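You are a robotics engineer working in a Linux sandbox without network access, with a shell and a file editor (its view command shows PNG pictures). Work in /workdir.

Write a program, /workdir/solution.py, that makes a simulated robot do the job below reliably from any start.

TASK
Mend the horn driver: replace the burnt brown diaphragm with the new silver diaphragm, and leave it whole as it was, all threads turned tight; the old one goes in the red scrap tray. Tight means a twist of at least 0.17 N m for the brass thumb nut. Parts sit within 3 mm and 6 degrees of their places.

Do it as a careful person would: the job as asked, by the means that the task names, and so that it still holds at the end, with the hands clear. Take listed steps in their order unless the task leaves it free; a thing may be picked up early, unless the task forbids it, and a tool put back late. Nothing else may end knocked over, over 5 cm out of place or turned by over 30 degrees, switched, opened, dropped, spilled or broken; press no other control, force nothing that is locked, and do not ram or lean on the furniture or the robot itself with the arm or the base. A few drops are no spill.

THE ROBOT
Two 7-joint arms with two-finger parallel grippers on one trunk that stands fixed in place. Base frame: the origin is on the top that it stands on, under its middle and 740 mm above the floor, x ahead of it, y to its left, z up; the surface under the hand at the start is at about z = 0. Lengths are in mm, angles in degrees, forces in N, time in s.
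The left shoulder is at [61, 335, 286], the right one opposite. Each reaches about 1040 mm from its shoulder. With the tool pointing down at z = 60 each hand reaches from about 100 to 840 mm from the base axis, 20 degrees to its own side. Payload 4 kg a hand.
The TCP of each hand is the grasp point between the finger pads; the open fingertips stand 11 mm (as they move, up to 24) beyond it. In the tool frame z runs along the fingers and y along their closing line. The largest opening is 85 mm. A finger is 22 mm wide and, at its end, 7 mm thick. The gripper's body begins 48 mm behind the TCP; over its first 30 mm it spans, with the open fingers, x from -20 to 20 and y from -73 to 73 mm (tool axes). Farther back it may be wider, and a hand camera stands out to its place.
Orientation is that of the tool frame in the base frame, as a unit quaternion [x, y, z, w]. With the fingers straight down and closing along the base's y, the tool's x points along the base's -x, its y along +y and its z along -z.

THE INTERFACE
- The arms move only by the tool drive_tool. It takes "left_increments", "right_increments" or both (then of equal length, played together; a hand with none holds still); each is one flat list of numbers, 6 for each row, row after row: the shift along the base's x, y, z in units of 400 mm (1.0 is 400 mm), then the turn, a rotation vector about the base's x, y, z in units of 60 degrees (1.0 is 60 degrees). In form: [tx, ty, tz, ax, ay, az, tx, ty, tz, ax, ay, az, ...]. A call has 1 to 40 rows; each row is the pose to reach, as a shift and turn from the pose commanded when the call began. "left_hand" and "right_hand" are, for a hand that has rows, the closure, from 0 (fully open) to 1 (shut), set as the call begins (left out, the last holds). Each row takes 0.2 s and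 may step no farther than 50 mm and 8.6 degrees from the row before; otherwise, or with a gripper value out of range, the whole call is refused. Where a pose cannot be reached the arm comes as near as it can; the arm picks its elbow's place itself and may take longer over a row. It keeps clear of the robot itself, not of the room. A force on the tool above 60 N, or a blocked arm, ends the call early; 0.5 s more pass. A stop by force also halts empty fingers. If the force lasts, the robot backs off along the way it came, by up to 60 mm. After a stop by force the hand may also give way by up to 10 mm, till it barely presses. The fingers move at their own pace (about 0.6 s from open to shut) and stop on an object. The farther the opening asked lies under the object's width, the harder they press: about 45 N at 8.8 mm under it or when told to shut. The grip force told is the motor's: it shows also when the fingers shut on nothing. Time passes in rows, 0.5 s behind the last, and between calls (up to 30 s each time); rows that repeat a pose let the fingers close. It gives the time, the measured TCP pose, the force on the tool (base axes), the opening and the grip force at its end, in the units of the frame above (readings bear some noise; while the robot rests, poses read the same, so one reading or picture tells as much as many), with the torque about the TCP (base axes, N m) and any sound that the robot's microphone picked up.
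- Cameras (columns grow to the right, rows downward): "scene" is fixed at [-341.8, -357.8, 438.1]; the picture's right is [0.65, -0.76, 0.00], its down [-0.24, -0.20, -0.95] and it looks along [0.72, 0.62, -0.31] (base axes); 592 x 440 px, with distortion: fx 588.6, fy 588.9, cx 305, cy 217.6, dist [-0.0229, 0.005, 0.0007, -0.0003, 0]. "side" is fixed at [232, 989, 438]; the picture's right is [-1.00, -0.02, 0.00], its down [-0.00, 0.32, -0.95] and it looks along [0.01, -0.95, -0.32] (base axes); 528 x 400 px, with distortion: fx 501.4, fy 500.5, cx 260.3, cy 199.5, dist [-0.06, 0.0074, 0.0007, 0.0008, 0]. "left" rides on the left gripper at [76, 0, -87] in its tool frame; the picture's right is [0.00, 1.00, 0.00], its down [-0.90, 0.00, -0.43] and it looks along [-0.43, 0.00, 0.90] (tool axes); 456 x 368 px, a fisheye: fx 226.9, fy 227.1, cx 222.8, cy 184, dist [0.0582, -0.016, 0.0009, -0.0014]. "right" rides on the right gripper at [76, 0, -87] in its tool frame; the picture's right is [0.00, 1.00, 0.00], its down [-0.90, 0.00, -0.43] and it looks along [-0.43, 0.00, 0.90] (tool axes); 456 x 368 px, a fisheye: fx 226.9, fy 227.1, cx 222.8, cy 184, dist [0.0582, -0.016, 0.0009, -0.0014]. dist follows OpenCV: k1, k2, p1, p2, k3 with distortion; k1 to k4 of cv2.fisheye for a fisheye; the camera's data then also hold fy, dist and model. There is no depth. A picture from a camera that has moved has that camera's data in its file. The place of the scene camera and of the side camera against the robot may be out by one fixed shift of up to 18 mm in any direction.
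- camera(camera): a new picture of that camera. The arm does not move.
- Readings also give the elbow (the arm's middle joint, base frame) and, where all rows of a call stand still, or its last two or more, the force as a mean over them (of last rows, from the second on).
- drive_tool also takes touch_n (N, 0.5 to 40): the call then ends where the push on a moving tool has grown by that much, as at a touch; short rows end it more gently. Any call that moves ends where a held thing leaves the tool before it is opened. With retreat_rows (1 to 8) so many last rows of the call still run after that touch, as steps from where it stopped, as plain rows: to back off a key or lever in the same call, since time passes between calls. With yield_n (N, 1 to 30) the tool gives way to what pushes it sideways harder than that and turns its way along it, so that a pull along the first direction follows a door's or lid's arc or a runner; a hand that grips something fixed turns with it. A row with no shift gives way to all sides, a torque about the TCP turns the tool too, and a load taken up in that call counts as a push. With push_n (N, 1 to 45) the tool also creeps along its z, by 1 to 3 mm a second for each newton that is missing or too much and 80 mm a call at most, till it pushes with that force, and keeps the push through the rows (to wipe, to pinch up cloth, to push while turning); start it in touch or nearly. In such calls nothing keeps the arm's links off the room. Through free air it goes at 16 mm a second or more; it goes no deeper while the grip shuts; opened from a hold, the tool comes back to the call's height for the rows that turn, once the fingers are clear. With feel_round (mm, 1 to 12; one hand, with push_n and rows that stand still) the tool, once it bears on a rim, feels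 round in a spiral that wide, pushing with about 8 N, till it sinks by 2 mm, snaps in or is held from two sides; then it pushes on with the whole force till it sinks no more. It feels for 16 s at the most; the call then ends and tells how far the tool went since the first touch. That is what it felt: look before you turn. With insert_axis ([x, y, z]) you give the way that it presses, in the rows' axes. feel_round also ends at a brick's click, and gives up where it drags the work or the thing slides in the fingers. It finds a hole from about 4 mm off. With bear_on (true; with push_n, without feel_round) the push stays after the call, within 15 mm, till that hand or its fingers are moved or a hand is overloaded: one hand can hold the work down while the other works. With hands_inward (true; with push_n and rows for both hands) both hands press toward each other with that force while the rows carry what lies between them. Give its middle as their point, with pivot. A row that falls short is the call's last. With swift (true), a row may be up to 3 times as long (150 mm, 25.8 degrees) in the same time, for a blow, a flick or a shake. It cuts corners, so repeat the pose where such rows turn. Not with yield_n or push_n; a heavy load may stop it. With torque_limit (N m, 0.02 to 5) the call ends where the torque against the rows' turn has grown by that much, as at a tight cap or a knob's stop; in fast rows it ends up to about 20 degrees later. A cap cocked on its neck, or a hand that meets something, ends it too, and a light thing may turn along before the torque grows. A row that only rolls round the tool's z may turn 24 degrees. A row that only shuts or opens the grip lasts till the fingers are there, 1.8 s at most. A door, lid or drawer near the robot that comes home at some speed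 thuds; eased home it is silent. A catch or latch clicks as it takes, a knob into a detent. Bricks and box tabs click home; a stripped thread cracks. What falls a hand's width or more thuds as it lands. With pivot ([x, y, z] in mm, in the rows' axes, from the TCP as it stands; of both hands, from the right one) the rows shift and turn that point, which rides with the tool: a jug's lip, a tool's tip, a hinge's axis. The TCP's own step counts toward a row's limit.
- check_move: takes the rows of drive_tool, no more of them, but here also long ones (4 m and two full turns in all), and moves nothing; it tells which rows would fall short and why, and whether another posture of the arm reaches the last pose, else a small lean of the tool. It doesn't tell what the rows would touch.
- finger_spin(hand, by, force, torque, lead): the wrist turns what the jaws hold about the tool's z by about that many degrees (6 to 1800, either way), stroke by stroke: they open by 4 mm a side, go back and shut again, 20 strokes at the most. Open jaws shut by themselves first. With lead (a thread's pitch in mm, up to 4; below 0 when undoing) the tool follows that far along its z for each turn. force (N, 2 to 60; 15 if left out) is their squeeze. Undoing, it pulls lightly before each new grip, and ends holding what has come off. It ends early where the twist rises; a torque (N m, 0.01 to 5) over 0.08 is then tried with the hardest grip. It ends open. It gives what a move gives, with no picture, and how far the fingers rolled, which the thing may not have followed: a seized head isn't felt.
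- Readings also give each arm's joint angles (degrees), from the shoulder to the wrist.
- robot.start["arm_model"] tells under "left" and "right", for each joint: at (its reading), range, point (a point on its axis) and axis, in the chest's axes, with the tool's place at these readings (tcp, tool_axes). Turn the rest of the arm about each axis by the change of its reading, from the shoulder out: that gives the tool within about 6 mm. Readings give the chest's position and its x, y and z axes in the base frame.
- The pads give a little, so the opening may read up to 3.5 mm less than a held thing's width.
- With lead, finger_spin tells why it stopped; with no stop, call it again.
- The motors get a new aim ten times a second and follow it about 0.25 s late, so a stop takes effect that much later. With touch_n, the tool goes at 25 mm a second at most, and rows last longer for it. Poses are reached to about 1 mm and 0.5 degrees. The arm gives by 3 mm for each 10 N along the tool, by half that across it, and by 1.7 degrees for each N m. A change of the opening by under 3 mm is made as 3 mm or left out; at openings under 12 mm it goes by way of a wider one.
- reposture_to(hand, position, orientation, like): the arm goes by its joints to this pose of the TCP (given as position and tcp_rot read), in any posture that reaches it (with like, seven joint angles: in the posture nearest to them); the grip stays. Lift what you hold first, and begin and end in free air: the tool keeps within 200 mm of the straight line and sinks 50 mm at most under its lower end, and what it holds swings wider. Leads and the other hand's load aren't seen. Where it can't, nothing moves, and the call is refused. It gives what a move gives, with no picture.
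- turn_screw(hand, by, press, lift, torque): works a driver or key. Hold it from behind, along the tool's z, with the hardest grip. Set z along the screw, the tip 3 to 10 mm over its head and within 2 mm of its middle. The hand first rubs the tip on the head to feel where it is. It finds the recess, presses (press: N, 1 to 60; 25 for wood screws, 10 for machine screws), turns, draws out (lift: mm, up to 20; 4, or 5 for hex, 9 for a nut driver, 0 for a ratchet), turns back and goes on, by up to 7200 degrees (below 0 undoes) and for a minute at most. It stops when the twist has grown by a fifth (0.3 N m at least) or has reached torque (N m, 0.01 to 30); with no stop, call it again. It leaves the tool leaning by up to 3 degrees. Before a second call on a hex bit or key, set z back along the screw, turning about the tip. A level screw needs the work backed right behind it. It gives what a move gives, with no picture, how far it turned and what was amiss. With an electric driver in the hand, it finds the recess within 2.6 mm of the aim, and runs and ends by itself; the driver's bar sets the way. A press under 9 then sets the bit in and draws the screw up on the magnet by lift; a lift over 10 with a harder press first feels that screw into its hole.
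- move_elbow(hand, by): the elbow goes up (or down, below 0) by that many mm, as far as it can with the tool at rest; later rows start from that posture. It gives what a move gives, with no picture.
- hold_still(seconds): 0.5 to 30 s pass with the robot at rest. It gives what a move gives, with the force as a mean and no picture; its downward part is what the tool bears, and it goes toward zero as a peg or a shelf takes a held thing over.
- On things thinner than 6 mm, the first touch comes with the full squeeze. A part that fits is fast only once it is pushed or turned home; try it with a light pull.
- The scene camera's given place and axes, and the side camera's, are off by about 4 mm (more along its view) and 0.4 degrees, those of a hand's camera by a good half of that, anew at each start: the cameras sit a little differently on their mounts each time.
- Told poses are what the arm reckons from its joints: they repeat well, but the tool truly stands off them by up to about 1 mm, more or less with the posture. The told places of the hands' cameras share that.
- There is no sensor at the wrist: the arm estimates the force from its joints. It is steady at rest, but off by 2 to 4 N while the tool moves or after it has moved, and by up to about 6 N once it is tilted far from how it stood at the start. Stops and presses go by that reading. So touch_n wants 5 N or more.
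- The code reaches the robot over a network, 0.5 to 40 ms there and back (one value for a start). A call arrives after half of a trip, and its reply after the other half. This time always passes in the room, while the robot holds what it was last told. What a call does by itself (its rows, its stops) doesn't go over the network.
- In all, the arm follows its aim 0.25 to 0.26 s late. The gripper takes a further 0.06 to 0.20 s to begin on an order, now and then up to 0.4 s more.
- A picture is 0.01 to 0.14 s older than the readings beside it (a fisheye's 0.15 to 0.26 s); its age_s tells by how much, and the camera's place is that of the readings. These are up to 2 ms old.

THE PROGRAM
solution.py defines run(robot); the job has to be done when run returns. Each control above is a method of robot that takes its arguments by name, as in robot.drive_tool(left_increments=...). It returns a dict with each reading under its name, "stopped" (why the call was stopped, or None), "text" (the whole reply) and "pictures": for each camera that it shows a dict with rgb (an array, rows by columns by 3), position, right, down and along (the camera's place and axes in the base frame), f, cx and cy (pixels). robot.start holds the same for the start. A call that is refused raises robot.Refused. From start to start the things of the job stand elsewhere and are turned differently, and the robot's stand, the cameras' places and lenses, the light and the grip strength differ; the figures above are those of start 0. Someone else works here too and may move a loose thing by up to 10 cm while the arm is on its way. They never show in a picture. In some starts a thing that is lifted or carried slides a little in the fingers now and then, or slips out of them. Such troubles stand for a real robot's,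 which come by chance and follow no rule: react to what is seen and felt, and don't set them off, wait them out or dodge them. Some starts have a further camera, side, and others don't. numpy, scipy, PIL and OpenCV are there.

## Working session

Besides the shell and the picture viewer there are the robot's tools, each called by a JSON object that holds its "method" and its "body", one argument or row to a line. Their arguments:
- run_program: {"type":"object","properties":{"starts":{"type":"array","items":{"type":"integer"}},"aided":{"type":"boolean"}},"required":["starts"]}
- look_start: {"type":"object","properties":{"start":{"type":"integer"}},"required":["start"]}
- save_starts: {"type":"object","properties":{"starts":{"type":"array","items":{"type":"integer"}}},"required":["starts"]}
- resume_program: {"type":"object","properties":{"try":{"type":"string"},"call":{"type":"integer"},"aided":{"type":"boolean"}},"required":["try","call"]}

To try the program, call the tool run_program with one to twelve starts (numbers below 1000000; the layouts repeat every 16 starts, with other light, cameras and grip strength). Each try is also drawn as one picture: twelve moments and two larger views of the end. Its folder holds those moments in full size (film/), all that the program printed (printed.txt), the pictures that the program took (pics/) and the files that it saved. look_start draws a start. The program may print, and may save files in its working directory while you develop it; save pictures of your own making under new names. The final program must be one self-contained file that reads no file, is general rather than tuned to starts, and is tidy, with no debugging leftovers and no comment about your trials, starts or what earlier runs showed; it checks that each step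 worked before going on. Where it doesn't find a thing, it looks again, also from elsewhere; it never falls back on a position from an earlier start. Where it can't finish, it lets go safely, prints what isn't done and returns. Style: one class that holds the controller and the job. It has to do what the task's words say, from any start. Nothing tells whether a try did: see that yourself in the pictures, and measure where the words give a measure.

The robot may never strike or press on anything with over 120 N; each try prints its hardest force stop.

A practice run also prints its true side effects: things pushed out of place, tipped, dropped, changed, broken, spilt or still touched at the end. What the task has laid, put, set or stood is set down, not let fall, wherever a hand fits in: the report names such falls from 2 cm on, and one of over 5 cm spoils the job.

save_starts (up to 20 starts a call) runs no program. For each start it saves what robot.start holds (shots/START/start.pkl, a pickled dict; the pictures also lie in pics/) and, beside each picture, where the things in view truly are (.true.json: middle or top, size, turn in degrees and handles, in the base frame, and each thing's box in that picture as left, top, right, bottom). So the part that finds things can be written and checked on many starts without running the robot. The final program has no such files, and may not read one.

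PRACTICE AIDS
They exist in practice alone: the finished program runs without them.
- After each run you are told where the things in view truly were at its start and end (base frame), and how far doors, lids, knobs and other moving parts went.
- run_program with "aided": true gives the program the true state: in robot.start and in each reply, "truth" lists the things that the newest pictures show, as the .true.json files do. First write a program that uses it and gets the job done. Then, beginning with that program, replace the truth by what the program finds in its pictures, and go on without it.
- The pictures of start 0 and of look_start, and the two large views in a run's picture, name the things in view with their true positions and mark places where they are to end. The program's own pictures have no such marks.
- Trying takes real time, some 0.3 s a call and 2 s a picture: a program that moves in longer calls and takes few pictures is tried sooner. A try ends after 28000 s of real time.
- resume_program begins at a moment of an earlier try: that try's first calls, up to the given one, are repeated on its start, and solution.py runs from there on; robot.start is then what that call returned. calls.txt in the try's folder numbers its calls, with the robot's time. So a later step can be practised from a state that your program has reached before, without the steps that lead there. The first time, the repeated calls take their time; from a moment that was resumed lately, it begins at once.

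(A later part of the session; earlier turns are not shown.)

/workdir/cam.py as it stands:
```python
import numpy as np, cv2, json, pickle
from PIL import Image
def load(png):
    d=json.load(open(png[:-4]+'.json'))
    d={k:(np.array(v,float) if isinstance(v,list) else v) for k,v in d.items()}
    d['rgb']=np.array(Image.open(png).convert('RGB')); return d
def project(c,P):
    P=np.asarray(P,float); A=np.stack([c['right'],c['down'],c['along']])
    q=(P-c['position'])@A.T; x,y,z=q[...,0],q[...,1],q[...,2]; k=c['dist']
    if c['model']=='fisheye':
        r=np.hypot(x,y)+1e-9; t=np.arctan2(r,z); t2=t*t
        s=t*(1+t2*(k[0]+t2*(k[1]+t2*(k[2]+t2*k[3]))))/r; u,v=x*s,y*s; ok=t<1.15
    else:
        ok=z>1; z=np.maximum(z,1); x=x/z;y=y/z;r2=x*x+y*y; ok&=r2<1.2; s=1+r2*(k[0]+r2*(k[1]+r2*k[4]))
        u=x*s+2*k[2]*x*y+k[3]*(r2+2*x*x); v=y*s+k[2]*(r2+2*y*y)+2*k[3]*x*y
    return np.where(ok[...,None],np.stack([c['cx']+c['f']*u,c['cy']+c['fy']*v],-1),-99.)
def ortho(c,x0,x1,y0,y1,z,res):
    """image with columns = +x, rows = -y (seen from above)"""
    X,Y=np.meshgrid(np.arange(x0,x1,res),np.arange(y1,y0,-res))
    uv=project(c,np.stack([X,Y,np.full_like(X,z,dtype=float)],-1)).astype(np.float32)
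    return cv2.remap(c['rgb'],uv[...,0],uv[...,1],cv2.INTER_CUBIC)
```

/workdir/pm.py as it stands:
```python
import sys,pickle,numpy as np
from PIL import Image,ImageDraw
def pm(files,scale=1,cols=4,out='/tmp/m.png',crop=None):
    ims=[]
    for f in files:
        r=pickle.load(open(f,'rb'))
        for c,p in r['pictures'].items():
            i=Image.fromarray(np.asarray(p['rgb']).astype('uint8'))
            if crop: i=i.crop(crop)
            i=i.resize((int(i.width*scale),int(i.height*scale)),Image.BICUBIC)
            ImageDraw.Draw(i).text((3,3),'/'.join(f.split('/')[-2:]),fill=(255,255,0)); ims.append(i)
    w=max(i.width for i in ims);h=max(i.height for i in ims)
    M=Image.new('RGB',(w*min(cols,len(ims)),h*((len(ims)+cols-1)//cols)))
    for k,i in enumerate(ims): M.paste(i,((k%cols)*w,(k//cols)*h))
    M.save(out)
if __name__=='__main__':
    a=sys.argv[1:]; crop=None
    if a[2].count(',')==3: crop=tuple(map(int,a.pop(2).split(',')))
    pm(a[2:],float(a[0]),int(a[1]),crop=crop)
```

{"method": "run_program", "body": {
  "starts": [32,33,34,35,36,37,38,39,40,41,45,46],
  "aided": true
}}

```text
start 32: the program ran to its end; ended at 138 s after 99 calls; force stops 0; side effects: none; picture: runs/010_start32/film.png
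truly, at the start (base frame, mm): horn driver magnet middle [191.0, 131.0, 41.0], turned -115.0 degrees; new silver diaphragm middle [354.0, 288.0, 8.0], turned 84.0 degrees; blue clamp ring middle [191.0, 131.0, 61.0], turned -115.0 degrees; black back cover middle [191.0, 131.0, 74.0], turned -115.0 degrees; brass thumb nut middle [206.0, 88.0, 83.0], turned -115.0 degrees; brass thumb nut middle [234.0, 146.0, 83.0], turned -115.0 degrees; brass thumb nut middle [176.0, 174.0, 83.0], turned -115.0 degrees; brass thumb nut middle [148.0, 115.0, 83.0], turned -115.0 degrees; burnt brown diaphragm middle [191.0, 131.0, 51.0], turned -115.0 degrees; red scrap tray top [379.0, -9.0, 4.0], turned -12.0 degrees; red scrap tray middle [379.0, -9.0, 15.0], turned -12.0 degrees; leaflet middle [598.0, 157.0, 133.0], turned -90.0 degrees
truly, at the end (base frame, mm): horn driver magnet middle [191.0, 131.0, 41.0], turned -115.0 degrees; new silver diaphragm middle [354.0, 288.0, 8.0], turned 84.0 degrees; blue clamp ring middle [191.0, 131.0, 61.0], turned -115.0 degrees; black back cover middle [191.0, 131.0, 74.0], turned -115.0 degrees; brass thumb nut middle [206.0, 88.0, 83.0], turned -115.0 degrees; brass thumb nut middle [234.0, 146.0, 83.0], turned -115.0 degrees; brass thumb nut middle [176.0, 174.0, 83.0], turned -115.0 degrees; brass thumb nut middle [148.0, 115.0, 83.0], turned -115.0 degrees; burnt brown diaphragm middle [191.0, 131.0, 51.0], turned -115.0 degrees; red scrap tray top [379.0, -9.0, 4.0], turned -12.0 degrees; red scrap tray middle [379.0, -9.0, 15.0], turned -12.0 degrees; leaflet middle [598.0, 157.0, 133.0], turned -90.0 degrees
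survey 49
all 102 138.4

start 33: the program ran to its end; ended at 136 s after 99 calls; force stops 0; side effects: none; picture: runs/010_start33/film.png
truly, at the start (base frame, mm): horn driver magnet middle [585.0, -108.0, 41.0], turned 66.0 degrees; new silver diaphragm middle [456.0, 37.0, 8.0], turned -20.0 degrees; blue clamp ring middle [585.0, -108.0, 61.0], turned 66.0 degrees; black back cover middle [585.0, -108.0, 74.0], turned 66.0 degrees; brass thumb nut middle [568.0, -65.0, 83.0], turned 66.0 degrees; brass thumb nut middle [542.0, -125.0, 83.0], turned 66.0 degrees; brass thumb nut middle [601.0, -151.0, 83.0], turned 66.0 degrees; brass thumb nut middle [627.0, -91.0, 83.0], turned 66.0 degrees; burnt brown diaphragm middle [585.0, -108.0, 51.0], turned 66.0 degrees; red scrap tray top [979.0, 3.0, 4.0], turned -1.0 degrees; leaflet middle [690.0, 220.0, 133.0], turned -10.0 degrees
truly, at the end (base frame, mm): horn driver magnet middle [585.0, -108.0, 41.0], turned 66.0 degrees; new silver diaphragm middle [456.0, 37.0, 8.0], turned -20.0 degrees; blue clamp ring middle [585.0, -108.0, 61.0], turned 66.0 degrees; black back cover middle [585.0, -108.0, 74.0], turned 66.0 degrees; brass thumb nut middle [568.0, -65.0, 83.0], turned 66.0 degrees; brass thumb nut middle [542.0, -125.0, 83.0], turned 66.0 degrees; brass thumb nut middle [601.0, -151.0, 83.0], turned 66.0 degrees; brass thumb nut middle [627.0, -91.0, 83.0], turned 66.0 degrees; burnt brown diaphragm middle [585.0, -108.0, 51.0], turned 66.0 degrees; red scrap tray top [979.0, 3.0, 4.0], turned -1.0 degrees; leaflet middle [690.0, 220.0, 133.0], turned -10.0 degrees
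survey 47
all 97 135.7

start 34: the program ran to its end; ended at 136 s after 99 calls; force stops 0; side effects: none; picture: runs/010_start34/film.png
truly, at the start (base frame, mm): horn driver magnet middle [495.0, -58.0, 41.0], turned -13.0 degrees; new silver diaphragm middle [419.0, 139.0, 8.0], turned -178.0 degrees; blue clamp ring middle [495.0, -58.0, 61.0], turned -13.0 degrees; black back cover middle [495.0, -58.0, 74.0], turned -13.0 degrees; brass thumb nut middle [534.0, -34.0, 83.0], turned -13.0 degrees; brass thumb nut middle [470.0, -19.0, 83.0], turned -13.0 degrees; brass thumb nut middle [456.0, -83.0, 83.0], turned -13.0 degrees; brass thumb nut middle [519.0, -97.0, 83.0], turned -13.0 degrees; burnt brown diaphragm middle [495.0, -58.0, 51.0], turned -13.0 degrees; red scrap tray top [725.0, -15.0, 4.0], turned -26.0 degrees; leaflet middle [578.0, 288.0, 133.0], turned -9.0 degrees
truly, at the end (base frame, mm): horn driver magnet middle [495.0, -58.0, 41.0], turned -13.0 degrees; new silver diaphragm middle [419.0, 139.0, 8.0], turned -178.0 degrees; blue clamp ring middle [495.0, -58.0, 61.0], turned -13.0 degrees; black back cover middle [495.0, -58.0, 74.0], turned -13.0 degrees; brass thumb nut middle [534.0, -34.0, 83.0], turned -13.0 degrees; brass thumb nut middle [470.0, -19.0, 83.0], turned -13.0 degrees; brass thumb nut middle [456.0, -83.0, 83.0], turned -13.0 degrees; brass thumb nut middle [519.0, -97.0, 83.0], turned -13.0 degrees; burnt brown diaphragm middle [495.0, -58.0, 51.0], turned -13.0 degrees; red scrap tray top [725.0, -15.0, 4.0], turned -26.0 degrees; leaflet middle [578.0, 288.0, 133.0], turned -9.0 degrees; red scrap tray middle [725.0, -15.0, 15.0], turned -26.0 degrees
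survey 46
all 95 135.8

start 35: the program ran to its end; ended at 136 s after 99 calls; force stops 0; side effects: none; picture: runs/010_start35/film.png
truly, at the start (base frame, mm): horn driver magnet middle [317.0, 122.0, 41.0], turned -125.0 degrees; new silver diaphragm middle [344.0, 364.0, 8.0], turned -143.0 degrees; blue clamp ring middle [317.0, 122.0, 61.0], turned -125.0 degrees; black back cover middle [317.0, 122.0, 74.0], turned -125.0 degrees; brass thumb nut middle [325.0, 77.0, 83.0], turned -125.0 degrees; brass thumb nut middle [362.0, 130.0, 83.0], turned -125.0 degrees; brass thumb nut middle [309.0, 167.0, 83.0], turned -125.0 degrees; brass thumb nut middle [272.0, 114.0, 83.0], turned -125.0 degrees; burnt brown diaphragm middle [317.0, 122.0, 51.0], turned -125.0 degrees; red scrap tray top [302.0, -108.0, 4.0], turned -95.0 degrees; leaflet middle [589.0, 348.0, 133.0], turned -98.0 degrees; red scrap tray middle [302.0, -108.0, 15.0], turned -95.0 degrees; horn flare middle [645.0, -327.0, 49.0], turned -95.0 degrees
truly, at the end (base frame, mm): horn driver magnet middle [317.0, 122.0, 41.0], turned -125.0 degrees; new silver diaphragm middle [344.0, 364.0, 8.0], turned -143.0 degrees; blue clamp ring middle [317.0, 122.0, 61.0], turned -125.0 degrees; black back cover middle [317.0, 122.0, 74.0], turned -125.0 degrees; brass thumb nut middle [325.0, 77.0, 83.0], turned -125.0 degrees; brass thumb nut middle [362.0, 130.0, 83.0], turned -125.0 degrees; brass thumb nut middle [309.0, 167.0, 83.0], turned -125.0 degrees; brass thumb nut middle [272.0, 114.0, 83.0], turned -125.0 degrees; burnt brown diaphragm middle [317.0, 122.0, 51.0], turned -125.0 degrees; red scrap tray top [302.0, -108.0, 4.0], turned -95.0 degrees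; leaflet middle [589.0, 348.0, 133.0], turned -98.0 degrees; red scrap tray middle [302.0, -108.0, 15.0], turned -95.0 degrees
survey 45
all 93 136.1

start 36: the program ran to its end; ended at 134 s after 99 calls; force stops 0; side effects: none; picture: runs/010_start36/film.png
truly, at the start (base frame, mm): horn driver magnet middle [250.0, 131.0, 41.0], turned -112.0 degrees; new silver diaphragm middle [231.0, 337.0, 8.0], turned 179.0 degrees; blue clamp ring middle [250.0, 131.0, 61.0], turned -112.0 degrees; black back cover middle [250.0, 131.0, 74.0], turned -112.0 degrees; brass thumb nut middle [268.0, 88.0, 83.0], turned -112.0 degrees; brass thumb nut middle [292.0, 149.0, 83.0], turned -112.0 degrees; brass thumb nut middle [232.0, 173.0, 83.0], turned -112.0 degrees; brass thumb nut middle [208.0, 113.0, 83.0], turned -112.0 degrees; burnt brown diaphragm middle [250.0, 131.0, 51.0], turned -112.0 degrees; red scrap tray top [347.0, -150.0, 4.0], turned -87.0 degrees; leaflet middle [505.0, 196.0, 133.0], turned -98.0 degrees; red scrap tray middle [347.0, -150.0, 15.0], turned -87.0 degrees
truly, at the end (base frame, mm): horn driver magnet middle [250.0, 131.0, 41.0], turned -112.0 degrees; new silver diaphragm middle [231.0, 337.0, 8.0], turned 179.0 degrees; blue clamp ring middle [250.0, 131.0, 61.0], turned -112.0 degrees; black back cover middle [250.0, 131.0, 74.0], turned -112.0 degrees; brass thumb nut middle [268.0, 88.0, 83.0], turned -112.0 degrees; brass thumb nut middle [292.0, 149.0, 83.0], turned -112.0 degrees; brass thumb nut middle [232.0, 173.0, 83.0], turned -112.0 degrees; brass thumb nut middle [208.0, 113.0, 83.0], turned -112.0 degrees; burnt brown diaphragm middle [250.0, 131.0, 51.0], turned -112.0 degrees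; red scrap tray top [347.0, -150.0, 4.0], turned -87.0 degrees; leaflet middle [505.0, 196.0, 133.0], turned -98.0 degrees; red scrap tray middle [347.0, -150.0, 15.0], turned -87.0 degrees
survey 45
all 93 134.3

start 37: the program ran to its end; ended at 138 s after 99 calls; force stops 0; side effects: none; picture: runs/010_start37/film.png
truly, at the start (base frame, mm): horn driver magnet middle [277.0, 129.0, 41.0], turned -129.0 degrees; new silver diaphragm middle [247.0, 363.0, 8.0], turned -45.0 degrees; blue clamp ring middle [277.0, 129.0, 61.0], turned -129.0 degrees; black back cover middle [277.0, 129.0, 74.0], turned -129.0 degrees; brass thumb nut middle [281.0, 83.0, 83.0], turned -129.0 degrees; brass thumb nut middle [323.0, 134.0, 83.0], turned -129.0 degrees; brass thumb nut middle [272.0, 175.0, 83.0], turned -129.0 degrees; brass thumb nut middle [231.0, 125.0, 83.0], turned -129.0 degrees; burnt brown diaphragm middle [277.0, 129.0, 51.0], turned -129.0 degrees; red scrap tray top [217.0, -89.0, 4.0], turned -88.0 degrees; leaflet middle [520.0, 351.0, 133.0], turned -103.0 degrees; red scrap tray middle [217.0, -89.0, 15.0], turned -88.0 degrees; horn flare middle [584.0, -267.0, 49.0], turned -88.0 degrees
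truly, at the end (base frame, mm): horn driver magnet middle [277.0, 129.0, 41.0], turned -129.0 degrees; new silver diaphragm middle [247.0, 363.0, 8.0], turned -45.0 degrees; blue clamp ring middle [277.0, 129.0, 61.0], turned -129.0 degrees; black back cover middle [277.0, 129.0, 74.0], turned -129.0 degrees; brass thumb nut middle [281.0, 83.0, 83.0], turned -129.0 degrees; brass thumb nut middle [323.0, 134.0, 83.0], turned -129.0 degrees; brass thumb nut middle [272.0, 175.0, 83.0], turned -129.0 degrees; brass thumb nut middle [231.0, 125.0, 83.0], turned -129.0 degrees; burnt brown diaphragm middle [277.0, 129.0, 51.0], turned -129.0 degrees; red scrap tray top [217.0, -89.0, 4.0], turned -88.0 degrees; leaflet middle [520.0, 351.0, 133.0], turned -103.0 degrees; red scrap tray middle [217.0, -89.0, 15.0], turned -88.0 degrees
survey 47
all 98 138.5

start 38: the program ran to its end; ended at 137 s after 99 calls; force stops 0; side effects: none; picture: runs/010_start38/film.png
truly, at the start (base frame, mm): horn driver magnet middle [243.0, 109.0, 41.0], turned 136.0 degrees; new silver diaphragm middle [412.0, 304.0, 8.0], turned 30.0 degrees; blue clamp ring middle [243.0, 109.0, 61.0], turned 136.0 degrees; black back cover middle [243.0, 109.0, 74.0], turned 136.0 degrees; brass thumb nut middle [197.0, 108.0, 83.0], turned 136.0 degrees; brass thumb nut middle [244.0, 63.0, 83.0], turned 136.0 degrees; brass thumb nut middle [289.0, 110.0, 83.0], turned 136.0 degrees; brass thumb nut middle [242.0, 155.0, 83.0], turned 136.0 degrees; burnt brown diaphragm middle [243.0, 109.0, 51.0], turned 136.0 degrees; red scrap tray top [39.0, -148.0, 4.0], turned -137.0 degrees; leaflet middle [529.0, -33.0, 133.0], turned -156.0 degrees
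truly, at the end (base frame, mm): horn driver magnet middle [243.0, 109.0, 41.0], turned 136.0 degrees; new silver diaphragm middle [412.0, 304.0, 8.0], turned 30.0 degrees; blue clamp ring middle [243.0, 109.0, 61.0], turned 136.0 degrees; black back cover middle [243.0, 109.0, 74.0], turned 136.0 degrees; brass thumb nut middle [197.0, 108.0, 83.0], turned 136.0 degrees; brass thumb nut middle [244.0, 63.0, 83.0], turned 136.0 degrees; brass thumb nut middle [289.0, 110.0, 83.0], turned 136.0 degrees; brass thumb nut middle [242.0, 155.0, 83.0], turned 136.0 degrees; burnt brown diaphragm middle [243.0, 109.0, 51.0], turned 136.0 degrees; red scrap tray top [39.0, -148.0, 4.0], turned -137.0 degrees; leaflet middle [529.0, -33.0, 133.0], turned -156.0 degrees
survey 49
all 101 136.6

start 39: the program ran to its end; ended at 138 s after 99 calls; force stops 0; side effects: none; picture: runs/010_start39/film.png
truly, at the start (base frame, mm): horn driver magnet middle [304.0, 117.0, 41.0], turned -113.0 degrees; new silver diaphragm middle [206.0, 315.0, 8.0], turned 97.0 degrees; blue clamp ring middle [304.0, 117.0, 61.0], turned -113.0 degrees; black back cover middle [304.0, 117.0, 74.0], turned -113.0 degrees; brass thumb nut middle [321.0, 75.0, 83.0], turned -113.0 degrees; brass thumb nut middle [346.0, 134.0, 83.0], turned -113.0 degrees; brass thumb nut middle [286.0, 160.0, 83.0], turned -113.0 degrees; brass thumb nut middle [261.0, 100.0, 83.0], turned -113.0 degrees; burnt brown diaphragm middle [304.0, 117.0, 51.0], turned -113.0 degrees; red scrap tray top [277.0, -125.0, 4.0], turned -88.0 degrees; red scrap tray middle [277.0, -125.0, 15.0], turned -88.0 degrees; leaflet middle [572.0, 273.0, 133.0], turned -101.0 degrees
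truly, at the end (base frame, mm): horn driver magnet middle [304.0, 117.0, 41.0], turned -113.0 degrees; new silver diaphragm middle [206.0, 315.0, 8.0], turned 97.0 degrees; blue clamp ring middle [304.0, 117.0, 61.0], turned -113.0 degrees; black back cover middle [304.0, 117.0, 74.0], turned -113.0 degrees; brass thumb nut middle [321.0, 75.0, 83.0], turned -113.0 degrees; brass thumb nut middle [346.0, 134.0, 83.0], turned -113.0 degrees; brass thumb nut middle [286.0, 160.0, 83.0], turned -113.0 degrees; brass thumb nut middle [261.0, 100.0, 83.0], turned -113.0 degrees; burnt brown diaphragm middle [304.0, 117.0, 51.0], turned -113.0 degrees; red scrap tray top [277.0, -125.0, 4.0], turned -88.0 degrees; red scrap tray middle [277.0, -125.0, 15.0], turned -88.0 degrees; leaflet middle [572.0, 273.0, 133.0], turned -101.0 degrees
survey 47
all 97 137.5

start 40: the program ran to its end; ended at 141 s after 99 calls; force stops 0; side effects: none; picture: runs/010_start40/film.png
truly, at the start (base frame, mm): horn driver magnet middle [564.0, -61.0, 41.0], turned -34.0 degrees; new silver diaphragm middle [265.0, -120.0, 8.0], turned -149.0 degrees; blue clamp ring middle [564.0, -61.0, 61.0], turned -34.0 degrees; black back cover middle [564.0, -61.0, 74.0], turned -34.0 degrees; brass thumb nut middle [609.0, -52.0, 83.0], turned -34.0 degrees; brass thumb nut middle [556.0, -16.0, 83.0], turned -34.0 degrees; brass thumb nut middle [519.0, -69.0, 83.0], turned -34.0 degrees; brass thumb nut middle [573.0, -106.0, 83.0], turned -34.0 degrees; burnt brown diaphragm middle [564.0, -61.0, 51.0], turned -34.0 degrees; red scrap tray top [853.0, -70.0, 4.0], turned -1.0 degrees; leaflet middle [405.0, 223.0, 133.0], turned 4.0 degrees
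truly, at the end (base frame, mm): horn driver magnet middle [564.0, -61.0, 41.0], turned -34.0 degrees; new silver diaphragm middle [265.0, -120.0, 8.0], turned -149.0 degrees; blue clamp ring middle [564.0, -61.0, 61.0], turned -34.0 degrees; black back cover middle [564.0, -61.0, 74.0], turned -34.0 degrees; brass thumb nut middle [609.0, -52.0, 83.0], turned -34.0 degrees; brass thumb nut middle [556.0, -16.0, 83.0], turned -34.0 degrees; brass thumb nut middle [519.0, -69.0, 83.0], turned -34.0 degrees; brass thumb nut middle [573.0, -106.0, 83.0], turned -34.0 degrees; burnt brown diaphragm middle [564.0, -61.0, 51.0], turned -34.0 degrees; red scrap tray top [853.0, -70.0, 4.0], turned -1.0 degrees
post left [60, -15, 0, 85, 0, 110, 0] [44.6, -14.6, -1.5, 85.0, -0.1, 109.9, 0.5] stopped (left hand): the arm was blocked; the commanded pose is now the measured one
post left [90, -15, 0, 85, 0, 110, 0] [82.3, -11.8, -2.2, 83.1, 0.1, 107.5, 0.9] stopped (left hand): the arm was blocked (upper arm on something outside); the commanded pose is now the measured one
survey 49
short right [ 205. -182.   63.] [ 207.2 -180.4   82.3] None
short right [ 205. -182.   63.] [ 206.6 -180.3   80.7] None
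short right [ 205. -182.   63.] [ 207.3 -179.9   78.7] None
all 101 141.0

start 41: the program ran to its end; ended at 139 s after 99 calls; force stops 0; side effects: none; picture: runs/010_start41/film.png
truly, at the start (base frame, mm): horn driver magnet middle [600.0, -16.0, 41.0], turned 40.0 degrees; new silver diaphragm middle [759.0, -20.0, 8.0], turned -41.0 degrees; blue clamp ring middle [600.0, -16.0, 61.0], turned 40.0 degrees; black back cover middle [600.0, -16.0, 74.0], turned 40.0 degrees; brass thumb nut middle [604.0, 30.0, 83.0], turned 40.0 degrees; brass thumb nut middle [554.0, -11.0, 83.0], turned 40.0 degrees; brass thumb nut middle [595.0, -61.0, 83.0], turned 40.0 degrees; brass thumb nut middle [645.0, -20.0, 83.0], turned 40.0 degrees; burnt brown diaphragm middle [600.0, -16.0, 51.0], turned 40.0 degrees; red scrap tray top [978.0, 24.0, 4.0], turned 4.0 degrees; leaflet middle [640.0, 308.0, 133.0], turned 9.0 degrees
truly, at the end (base frame, mm): horn driver magnet middle [586.0, -25.0, 41.0], turned 27.0 degrees; new silver diaphragm middle [759.0, -20.0, 8.0], turned -41.0 degrees; blue clamp ring middle [586.0, -25.0, 61.0], turned 27.0 degrees; black back cover middle [586.0, -25.0, 74.0], turned 27.0 degrees; brass thumb nut middle [600.0, 19.0, 83.0], turned 27.0 degrees; brass thumb nut middle [543.0, -11.0, 83.0], turned 27.0 degrees; brass thumb nut middle [572.0, -69.0, 83.0], turned 27.0 degrees; brass thumb nut middle [630.0, -39.0, 83.0], turned 27.0 degrees; burnt brown diaphragm middle [586.0, -25.0, 51.0], turned 27.0 degrees; red scrap tray top [978.0, 24.0, 4.0], turned 4.0 degrees; red scrap tray middle [978.0, 24.0, 15.0], turned 4.0 degrees; leaflet middle [640.0, 308.0, 133.0], turned 9.0 degrees
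post left [90, -15, 0, 85, 0, 110, 0] [85.7, -13.3, -2.1, 84.5, -0.3, 109.3, 0.8] stopped (left hand): the arm was blocked; the commanded pose is now the measured one
survey 49
short right [681. -55.  63.] [684.3 -54.   67.6] None
short right [681. -55.  63.] [683.9 -54.   67.5] None
short right [681. -55.  63.] [683.9 -54.1  67.4] None
short right [653. -67. 153.] [642.8 -71.  138.8] None
all 109 138.8

start 45: the program ran to its end; ended at 144 s after 99 calls; force stops 0; side effects: none; picture: runs/010_start45/film.png
truly, at the start (base frame, mm): horn driver magnet middle [521.0, 125.0, 41.0], turned 53.0 degrees; new silver diaphragm middle [604.0, -107.0, 8.0], turned -5.0 degrees; blue clamp ring middle [521.0, 125.0, 61.0], turned 53.0 degrees; black back cover middle [521.0, 125.0, 74.0], turned 53.0 degrees; brass thumb nut middle [514.0, 171.0, 83.0], turned 53.0 degrees; brass thumb nut middle [475.0, 119.0, 83.0], turned 53.0 degrees; brass thumb nut middle [527.0, 80.0, 83.0], turned 53.0 degrees; brass thumb nut middle [566.0, 131.0, 83.0], turned 53.0 degrees; burnt brown diaphragm middle [521.0, 125.0, 51.0], turned 53.0 degrees; red scrap tray top [711.0, 154.0, 4.0], turned -173.0 degrees; leaflet middle [472.0, 362.0, 133.0], turned 16.0 degrees; red scrap tray middle [711.0, 154.0, 15.0], turned -173.0 degrees
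truly, at the end (base frame, mm): horn driver magnet middle [521.0, 125.0, 41.0], turned 53.0 degrees; new silver diaphragm middle [604.0, -107.0, 8.0], turned -5.0 degrees; blue clamp ring middle [521.0, 125.0, 61.0], turned 53.0 degrees; black back cover middle [521.0, 125.0, 74.0], turned 53.0 degrees; brass thumb nut middle [514.0, 171.0, 83.0], turned 53.0 degrees; brass thumb nut middle [475.0, 119.0, 83.0], turned 53.0 degrees; brass thumb nut middle [527.0, 80.0, 83.0], turned 53.0 degrees; brass thumb nut middle [566.0, 131.0, 83.0], turned 53.0 degrees; burnt brown diaphragm middle [521.0, 125.0, 51.0], turned 53.0 degrees; red scrap tray top [711.0, 154.0, 4.0], turned -173.0 degrees; red scrap tray middle [711.0, 154.0, 15.0], turned -173.0 degrees
survey 48
all 102 144.3

start 46: the program ran to its end; ended at 138 s after 99 calls; force stops 0; side effects: none; picture: runs/010_start46/film.png
truly, at the start (base frame, mm): horn driver magnet middle [627.0, 50.0, 41.0], turned 12.0 degrees; new silver diaphragm middle [580.0, -186.0, 8.0], turned -150.0 degrees; blue clamp ring middle [627.0, 50.0, 61.0], turned 12.0 degrees; black back cover middle [627.0, 50.0, 74.0], turned 12.0 degrees; brass thumb nut middle [652.0, 88.0, 83.0], turned 12.0 degrees; brass thumb nut middle [588.0, 75.0, 83.0], turned 12.0 degrees; brass thumb nut middle [601.0, 12.0, 83.0], turned 12.0 degrees; brass thumb nut middle [665.0, 25.0, 83.0], turned 12.0 degrees; burnt brown diaphragm middle [627.0, 50.0, 51.0], turned 12.0 degrees; red scrap tray top [943.0, -61.0, 4.0], turned -2.0 degrees; leaflet middle [584.0, 250.0, 133.0], turned 0.0 degrees
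truly, at the end (base frame, mm): horn driver magnet middle [627.0, 50.0, 41.0], turned 12.0 degrees; new silver diaphragm middle [580.0, -186.0, 8.0], turned -150.0 degrees; blue clamp ring middle [627.0, 50.0, 61.0], turned 12.0 degrees; black back cover middle [627.0, 50.0, 74.0], turned 12.0 degrees; brass thumb nut middle [652.0, 88.0, 83.0], turned 12.0 degrees; brass thumb nut middle [588.0, 75.0, 83.0], turned 12.0 degrees; brass thumb nut middle [601.0, 12.0, 83.0], turned 12.0 degrees; brass thumb nut middle [665.0, 25.0, 83.0], turned 12.0 degrees; burnt brown diaphragm middle [627.0, 50.0, 51.0], turned 12.0 degrees; red scrap tray top [943.0, -61.0, 4.0], turned -2.0 degrees; leaflet middle [584.0, 250.0, 133.0], turned 0.0 degrees
survey 46
all 96 137.8
```

```bash
cd /workdir; ls runs/010_start32 runs/010_start32/pics | head -50 | tr '\n' ' '; python3 pm.py 0.66 6 runs/010_start{33,38,46}/p_0{00,01,02,03,04,05,06,07,08,09,10,11}*; python3 - <<'E'
import pickle,numpy as np
from scipy.spatial.transform import Rotation as Rot
np.set_printoptions(precision=2,suppress=True,linewidth=200)
for s in (34,32,46):
    L=pickle.load(open(f'/workdir/runs/010_start{s}/log.pkl','rb'))
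    print()
    for k,(tag,h,g,r) in enumerate(L):
        if tag=='go' and s==34 and 19<k<33: print(tag,np.array(r[h+'_position'])-g[0],(Rot.from_quat(r[h+'_tcp_rot'])*Rot.from_quat(g[1]).inv()).as_rotvec(degrees=True),np.round(r[h+'_joint angles']))
        if tag in('roll','elbow'): print(tag,g,r[h+'_position'],np.round(Rot.from_quat(r[h+'_tcp_rot']).apply([0,0,57.3])[:2],1),np.round(r[h+'_joint angles']).astype(int),np.round(r[h+'_elbow']).astype(int))
E
```

```text
runs/010_start32: calls.txt film film.png log.pkl p_000_survey.pkl p_001_survey.pkl p_002_survey.pkl p_003_survey.pkl p_004_survey.pkl p_005_survey.pkl p_006_survey.pkl p_007_survey.pkl p_008_survey.pkl p_009_survey.pkl p_010_survey.pkl p_011_survey.pkl p_012_high.pkl p_013_calib.pkl p_014_calib.pkl p_015_calib.pkl p_016_calib.pkl p_017_calib.pkl p_018_calib.pkl p_019_calib.pkl p_020_new.pkl p_021_new.pkl p_022_new.pkl pics printed.txt solution.py  runs/010_start32/pics: 000_left.json 000_left.png 000_right.json 000_right.png 000_scene.json 000_scene.png 000_side.json 000_side.png 009_left.json 009_left.png 012_left.json 012_left.png 016_left.json 016_left.png 019_left.json 019_left.png 023_left.json 
go [-0.16 -0.09 -0.1 ] [-0.14  0.08  0.22] [ 30.  27.  -2. 102.   1.  51.  -1.]
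go [-0.06 -0.29  0.1 ] [ 0.43 -0.23 -0.39] [ 30.  27.  -2. 102.   1.  50.  -1.]
go [0.14 0.31 0.3 ] [-0.11 -0.03  0.11] [ 30.  27.  -2. 102.   1.  51.  -1.]
go [0.19 0.59 0.3 ] [0.25 0.07 0.1 ] [ 50.  25.  10.  92.  -5.  63. -60.]
go [-0.21 -0.61 -0.  ] [0.27 0.18 0.1 ] [ 49.  25.  10.  92.  -5.  63. -60.]
go [-0.01 -0.21  0.2 ] [-0.36 -0.04  0.1 ] [ 50.  26.  10.  92.  -5.  63. -61.]
go [ 0.19  0.44 -0.9 ] [ 0.3   0.2  -0.37] [  53.   41.   24.   80.  -18.   62. -104.]
go [0.29 0.04 1.1 ] [ 0.03 -0.32  0.2 ] [  53.   41.   24.   81.  -18.   62. -104.]
go [-0.21  0.54 -0.8 ] [-0.3 -0.2  0.2] [  53.   41.   24.   80.  -17.   62. -104.]
go [-0.08 -0.41  0.8 ] [-0.22 -0.06 -0.25] [36. 19. -2. 97.  1. 64. -6.]
go [-0.08 -0.11 -0.5 ] [-0.22 -0.06 -0.25] [36. 19. -2. 98.  1. 63. -6.]
go [ 0.02 -0.11 -0.4 ] [-0.22 -0.06  0.22] [36. 19. -2. 98.  1. 63. -6.]
go [0.64 0.11 0.1 ] [-0.32  0.47 -0.  ] [ 10.  44. -24.  76.  18.  64. 107.]
elbow None [495.1, -58.6, 170.0] [ 0.2 -0.2] [32 34  0 85  0 61  0] [ 265 -209  633]
roll -40 [495.5, -59.2, 170.2] [-0.1 -0.2] [ 15  38 -29  84  19  63  25] [ 310 -270  619]
roll -40 [496.4, -58.7, 171.3] [0. 0.] [  2  48 -58  83  41  72  49] [ 367 -329  574]
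roll -40 [496.7, -58.7, 171.3] [-0.1 -0.1] [ -4  62 -83  82  61  88  76] [ 427 -364  490]
roll 240 [496.2, -56.6, 171.3] [0.2 0. ] [ 71  60  86  86 -60  89 -74] [189  13 492]
roll -240 [496.9, -57.8, 171.7] [0.3 0.2] [ -4  62 -83  83  61  87  76] [ 426 -365  491]
roll 240 [496.6, -55.7, 172.6] [ 0.4 -0.2] [ 71  60  86  86 -59  88 -75] [188  13 494]
roll -240 [498.1, -58.6, 172.5] [ 0.9 -0.2] [ -4  61 -83  83  62  87  75] [ 425 -364  493]
roll 240 [497.8, -56.3, 173.2] [ 1.  -0.1] [ 72  59  86  86 -59  88 -75] [186  13 495]
roll -40 [498.5, -56.5, 173.1] [1.1 0. ] [ 65  45  60  86 -40  72 -48] [194 -61 581]
roll -40 [498.1, -56.6, 173.5] [ 1.2 -0.2] [ 51  36  31  86 -19  63 -24] [ 223 -139  624]
roll -40 [499.0, -56.3, 175.2] [ 1.4 -0.3] [33 34  1 84  0 60  0] [ 260 -206  635]
elbow None [498.8, -56.4, 174.8] [ 1.4 -0.2] [33 34  1 84  0 60  0] [ 260 -205  634]

elbow None [190.4, 130.7, 170.2] [-0.1  0.2] [73 30 -1 92  1 57  0] [ 128 -128  649]
roll -40 [191.2, 130.9, 170.3] [0. 0.] [ 55  34 -30  91  19  60  24] [ 199 -143  636]
roll -40 [191.0, 131.5, 171.7] [0.1 0.4] [ 40  44 -59  91  40  68  47] [ 286 -149  592]
roll -40 [192.0, 131.6, 171.1] [-0.1  0.2] [ 35  60 -84  90  60  85  72] [ 362 -133  503]
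roll 240 [191.4, 131.5, 172.0] [0.  0.6] [113  44  68  94 -43  71 -82] [-45 -53 584]
roll -240 [192.6, 131.4, 172.4] [-0.2  0.9] [ 35  53 -75  91  52  77  78] [ 337 -146  544]
roll 240 [192.4, 132.2, 172.9] [-0.1  1.3] [112  43  65  94 -42  70 -83] [-38 -58 591]
roll -240 [192.9, 132.6, 173.1] [-0.1  1.6] [ 34  55 -78  91  55  78  76] [ 346 -146  534]
roll 240 [192.1, 132.4, 173.5] [-0.1  1.9] [113  44  69  95 -45  71 -80] [-48 -53 584]
roll -40 [193.4, 132.8, 174.2] [0.2 1.8] [ 99  33  40  94 -25  60 -57] [ 30 -99 636]
roll -40 [193.4, 132.6, 174.2] [0.2 1.7] [ 80  29  10  93  -6  56 -33] [ 101 -126  652]
roll -40 [193.3, 133.2, 174.5] [0.2 1.8] [ 60  31 -20  92  12  57 -10] [ 172 -145  647]
elbow None [193.5, 132.9, 174.4] [0.2 1.9] [71 30 -3 93  2 56  0] [ 131 -136  652]

elbow None [626.2, 49.8, 170.4] [-0.1 -0.4] [25 51 -2 53  1 76  0] [356 196 553]
roll -40 [626.8, 49.8, 170.9] [-0.1 -0.2] [ 37  52  29  53 -23  79 -28] [330 133 542]
roll -40 [626.9, 49.8, 171.0] [ 0.1 -0.4] [ 46  58  57  54 -45  86 -57] [314  77 505]
roll -40 [627.2, 49.9, 172.1] [ 0.1 -0.6] [ 48  60  65  54 -52  89 -94] [313  62 490]
roll 240 [628.4, 50.9, 172.6] [ 0.2 -0.9] [  7  60 -57  52  46  86  99] [422 294 498]
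roll -240 [627.4, 50.4, 172.6] [ 0.3 -0.8] [ 47  59  61  55 -49  87 -95] [312  70 500]
roll 240 [628.2, 51.1, 172.3] [ 0.4 -0.8] [  7  61 -59  52  48  86  98] [424 296 495]
roll -240 [629.4, 51.5, 173.2] [ 0.3 -1. ] [ 46  58  57  54 -46  86 -96] [315  78 506]
roll 240 [629.5, 51.9, 173.7] [ 0.2 -1. ] [  7  60 -55  51  45  85  99] [420 292 501]
roll -40 [629.2, 51.9, 174.6] [ 0.3 -0.9] [ 15  53 -28  52  22  78  70] [385 249 541]
roll -40 [628.9, 51.3, 175.4] [ 0.3 -1.2] [26 50  1 53 -2 76 41] [353 194 555]
roll -40 [630.3, 51.7, 175.5] [ 0.3 -1.2] [ 37  52  30  53 -24  79  13] [329 135 544]
elbow None [630.1, 52.0, 175.1] [ 0.3 -1.1] [ 34  51  23  53 -19  78  11] [334 149 549]
```

View /tmp/m.png

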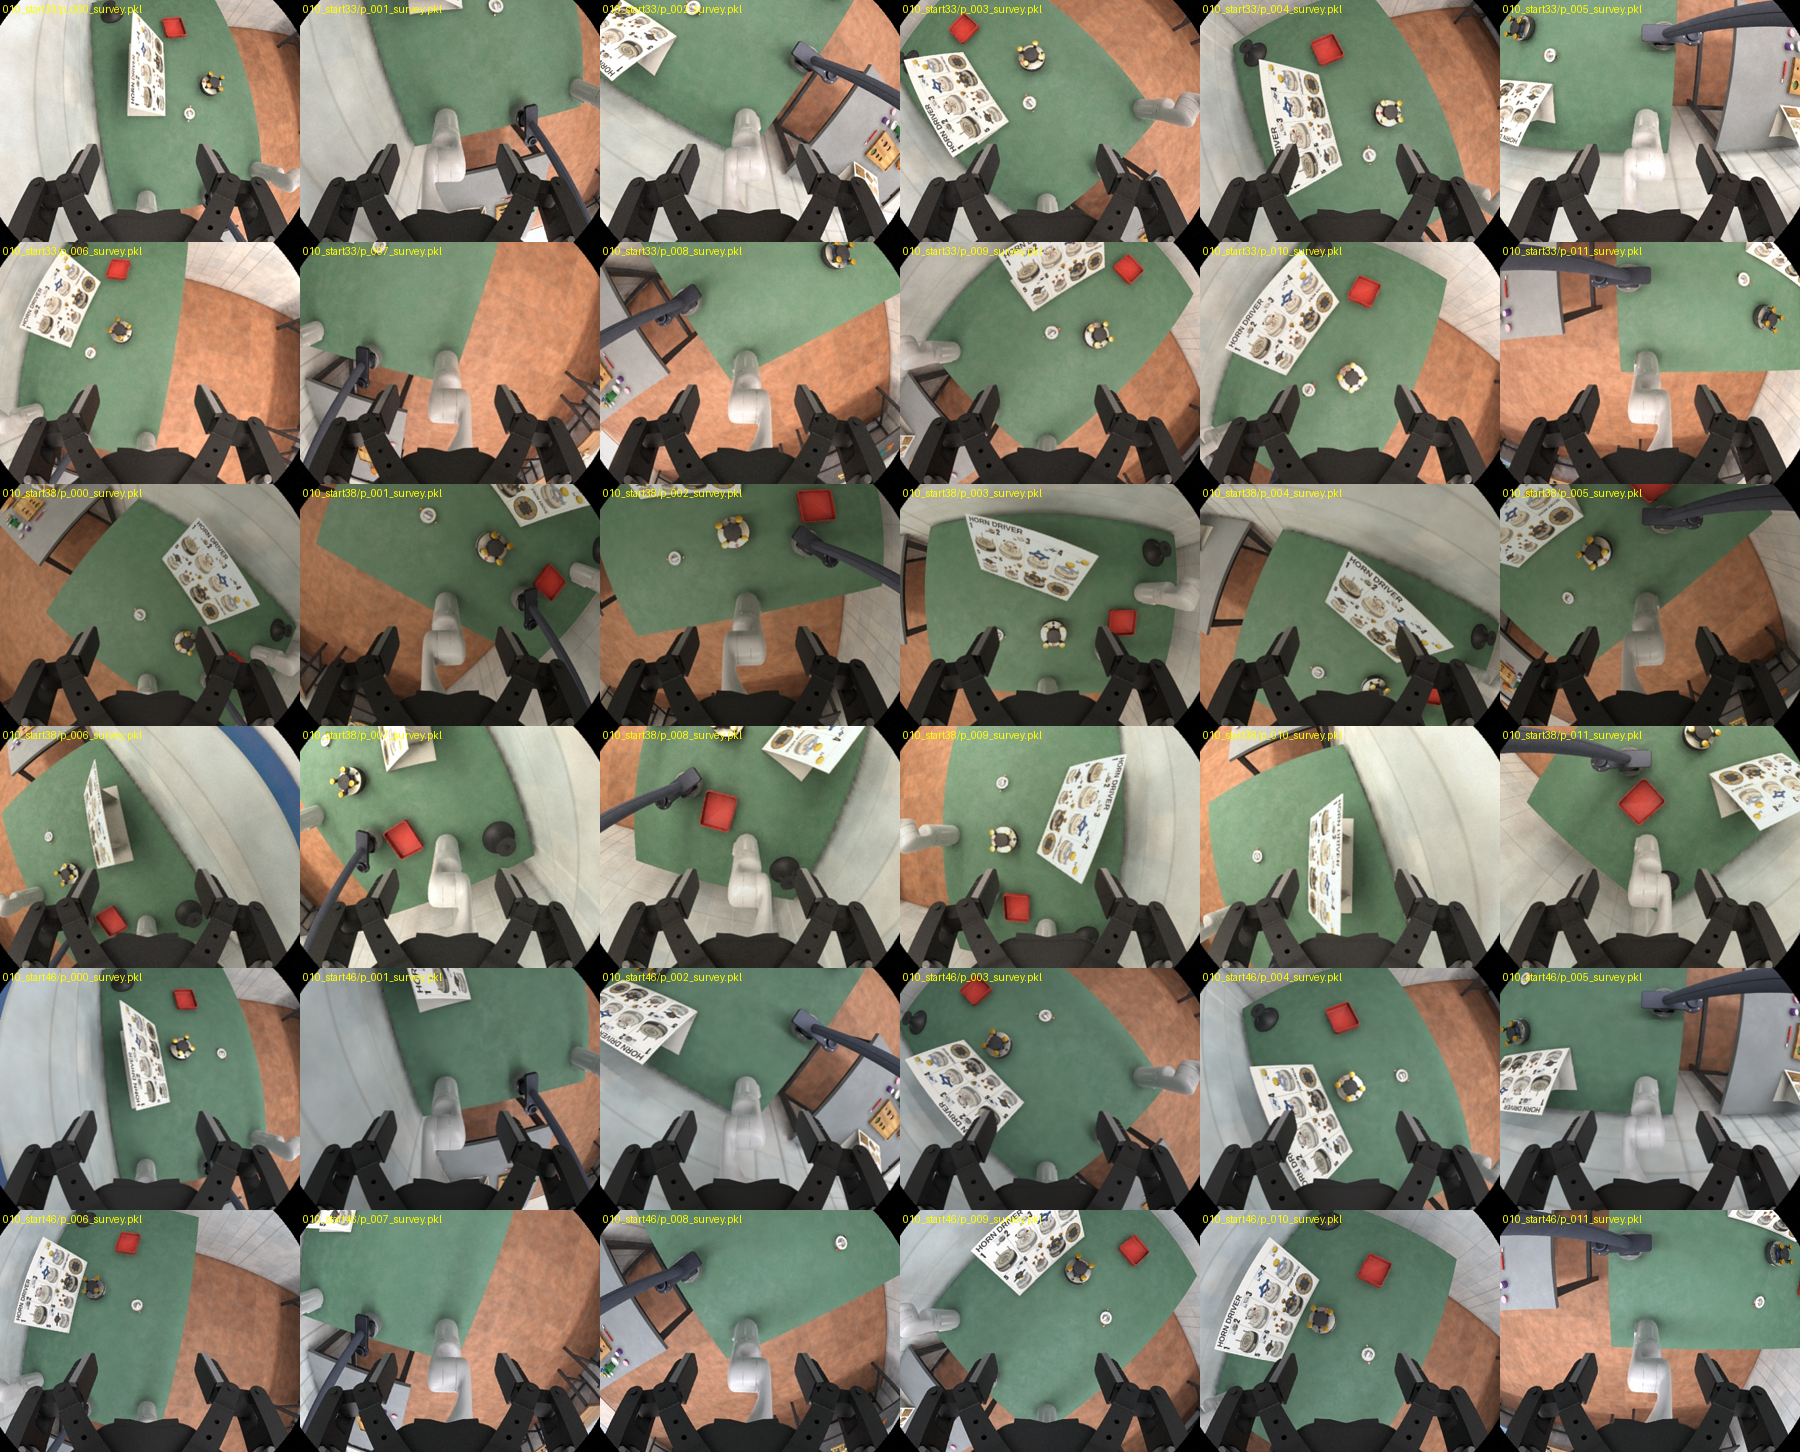

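```bash
cd /workdir; cat > t2.py <<'E'
import pickle,numpy as np,cv2,glob
from cam import project
np.set_printoptions(precision=2,suppress=True,linewidth=200)
from collections import defaultdict
S=defaultdict(list)
def uv(a): return np.array([np.cos(np.radians(a)),np.sin(np.radians(a)),0])
def ring(c,r,z,n=12,a0=0): return np.array([np.r_[c[:2],z]+r*uv(a0+360*k/n) for k in range(n)])
tabs=[]
for f in sorted(glob.glob('runs/010*/p_*.pkl')+glob.glob('runs/00[67]*/p_*.pkl')):
    r=pickle.load(open(f,'rb')); p=list(r['pictures'].values())[0]
    if p['model']!='fisheye': continue
    im=cv2.GaussianBlur(p['rgb'].astype(np.float32),(0,0),0.8)+8
    R,G,B=im[...,0],im[...,1],im[...,2]
    m=(G>R*1.08)&(G>B*1.04)&(G>30)&(G<B*2)
    m[215:]=0
    if m.sum()<500: print('no table',f); continue
    t=np.median(np.log(im[m]),0); tabs.append(np.r_[np.exp(t),t[0]-t[1],t[2]-t[1]])
    L=np.log(im)
    F=np.dstack([L[...,0]-L[...,1],L[...,2]-L[...,1],L[...,1]-t[1]])
    w=((t[0]-t[2])+0.07)/2; F[...,0]-=w; F[...,1]+=w
    me=cv2.erode(m.astype('uint8'),np.ones((9,9)))>0
    S['table'].append(F[me][::200])
    def add(n,P):
        q=project(p,P); ok=(q[:,0]>40)&(q[:,0]<416)&(q[:,1]>5)&(q[:,1]<205); q=np.round(q[ok]).astype(int)
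        S[n].append(F[q[:,1],q[:,0]])
    for x in r['truth']:
        if 'centre' not in x: continue
        c=np.array(x['centre']); n=x['name']; near=np.linalg.norm(p['position']-c)<330
        if 'nut' in n: add('nut' if near else 'nutfar',ring(c,6 if near else 2,c[2]+12.5))
        if 'cover' in n: add('cover',ring(c,12,c[2]+8))
        if 'ring' in n and (c[2]<20 or 'nocover' in f): add('ring',ring(c,35,c[2]+5,4,x['yaw']+45))
        if 'pad' in n and (c[2]<20 or 'nocover' in f): add('pad',ring(c,10,c[2]+7))
        if 'new' in n: add('new',ring(c,23,12))
        if 'burnt' in n and (c[2]<20 or 'noring' in f): add('old',ring(c,23,c[2]+5)); add('olddome',ring(c,10,c[2]+6))
        if 'tray' in n: add('tray',ring(c,30,10))
        if 'magnet' in n and 'calib' in f: add('plate',ring(c,42,46,2,x['yaw']+90)); add('plus',ring(c+45*uv(x['yaw']),3.8,46,4,x['yaw']+45))
for n,v in S.items():
    v=np.vstack(v); print(f'{n:8s}',len(v),*[np.percentile(v[:,k],[1,10,50,90,99]) for k in range(3)])
print(np.percentile(tabs,[0,5,50,95,100],axis=0))
E
python3 t2.py; python3 pm.py 1.3 6 100,0,340,215 runs/010_start{32,33,34,35,36,37,38,39,40,41,45,46}/p_013*  runs/010_start{32,33,34,35,36,37,38,39,40,41,45,46}/p_020*
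```

```text
table    129588 [-0.32 -0.29 -0.26 -0.23 -0.2 ] [-0.24 -0.21 -0.19 -0.16 -0.14] [-0.34 -0.14  0.    0.11  0.21]
new      2177 [-0.15 -0.08 -0.04  0.01  0.05] [-0.12 -0.06 -0.03  0.03  0.06] [0.04 0.33 0.46 0.55 0.62]
cover    3084 [-0.03 -0.01  0.01  0.03  0.04] [-0.05 -0.03 -0.01  0.01  0.02] [-1.04 -0.86 -0.6  -0.34 -0.22]
nut      7318 [-0.13 -0.07  0.15  0.26  0.28] [-1.13 -1.08 -0.88 -0.12  0.05] [-0.46 -0.19  0.22  0.53  0.68]
tray     304 [0.85 0.94 1.01 1.07 1.1 ] [-0.17 -0.16 -0.13 -0.11 -0.1 ] [-0.85 -0.75 -0.64 -0.5  -0.4 ]
ring     70 [-0.64 -0.61 -0.57 -0.    0.02] [-0.03  0.01  0.41  0.45  0.48] [-0.99 -0.67 -0.24  0.34  0.43]
pad      139 [-0.07 -0.06 -0.04  0.07  0.11] [-0.85 -0.83 -0.7  -0.5  -0.26] [0.22 0.27 0.33 0.43 0.47]
nutfar   4044 [-0.1  -0.06  0.15  0.24  0.28] [-1.1  -1.03 -0.73 -0.12  0.02] [-0.19 -0.07  0.28  0.63  0.73]
old      43 [0.13 0.27 0.33 0.36 0.44] [-0.35 -0.34 -0.31 -0.25 -0.23] [-0.62 -0.54 -0.42 -0.26 -0.16]
olddome  42 [0.19 0.29 0.33 0.34 0.35] [-0.38 -0.37 -0.35 -0.3  -0.17] [-1.17 -1.1  -0.92 -0.67 -0.57]
plate    161 [-0.12 -0.08  0.01  0.04  0.05] [-0.15 -0.13 -0.09  0.07  0.09] [-0.38  0.    0.34  0.65  0.79]
plus     308 [-0.05  0.11  0.42  0.8   0.99] [-0.58 -0.28 -0.09 -0.01  0.03] [-0.78 -0.59 -0.14  0.32  0.64]
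[[ 74.63  92.17  68.81  -0.28  -0.32]
 [ 93.99 116.82  88.53  -0.25  -0.29]
 [123.76 151.22 118.33  -0.2   -0.25]
 [148.71 181.2  142.64  -0.16  -0.18]
 [172.85 210.69 166.14  -0.11  -0.15]]
```

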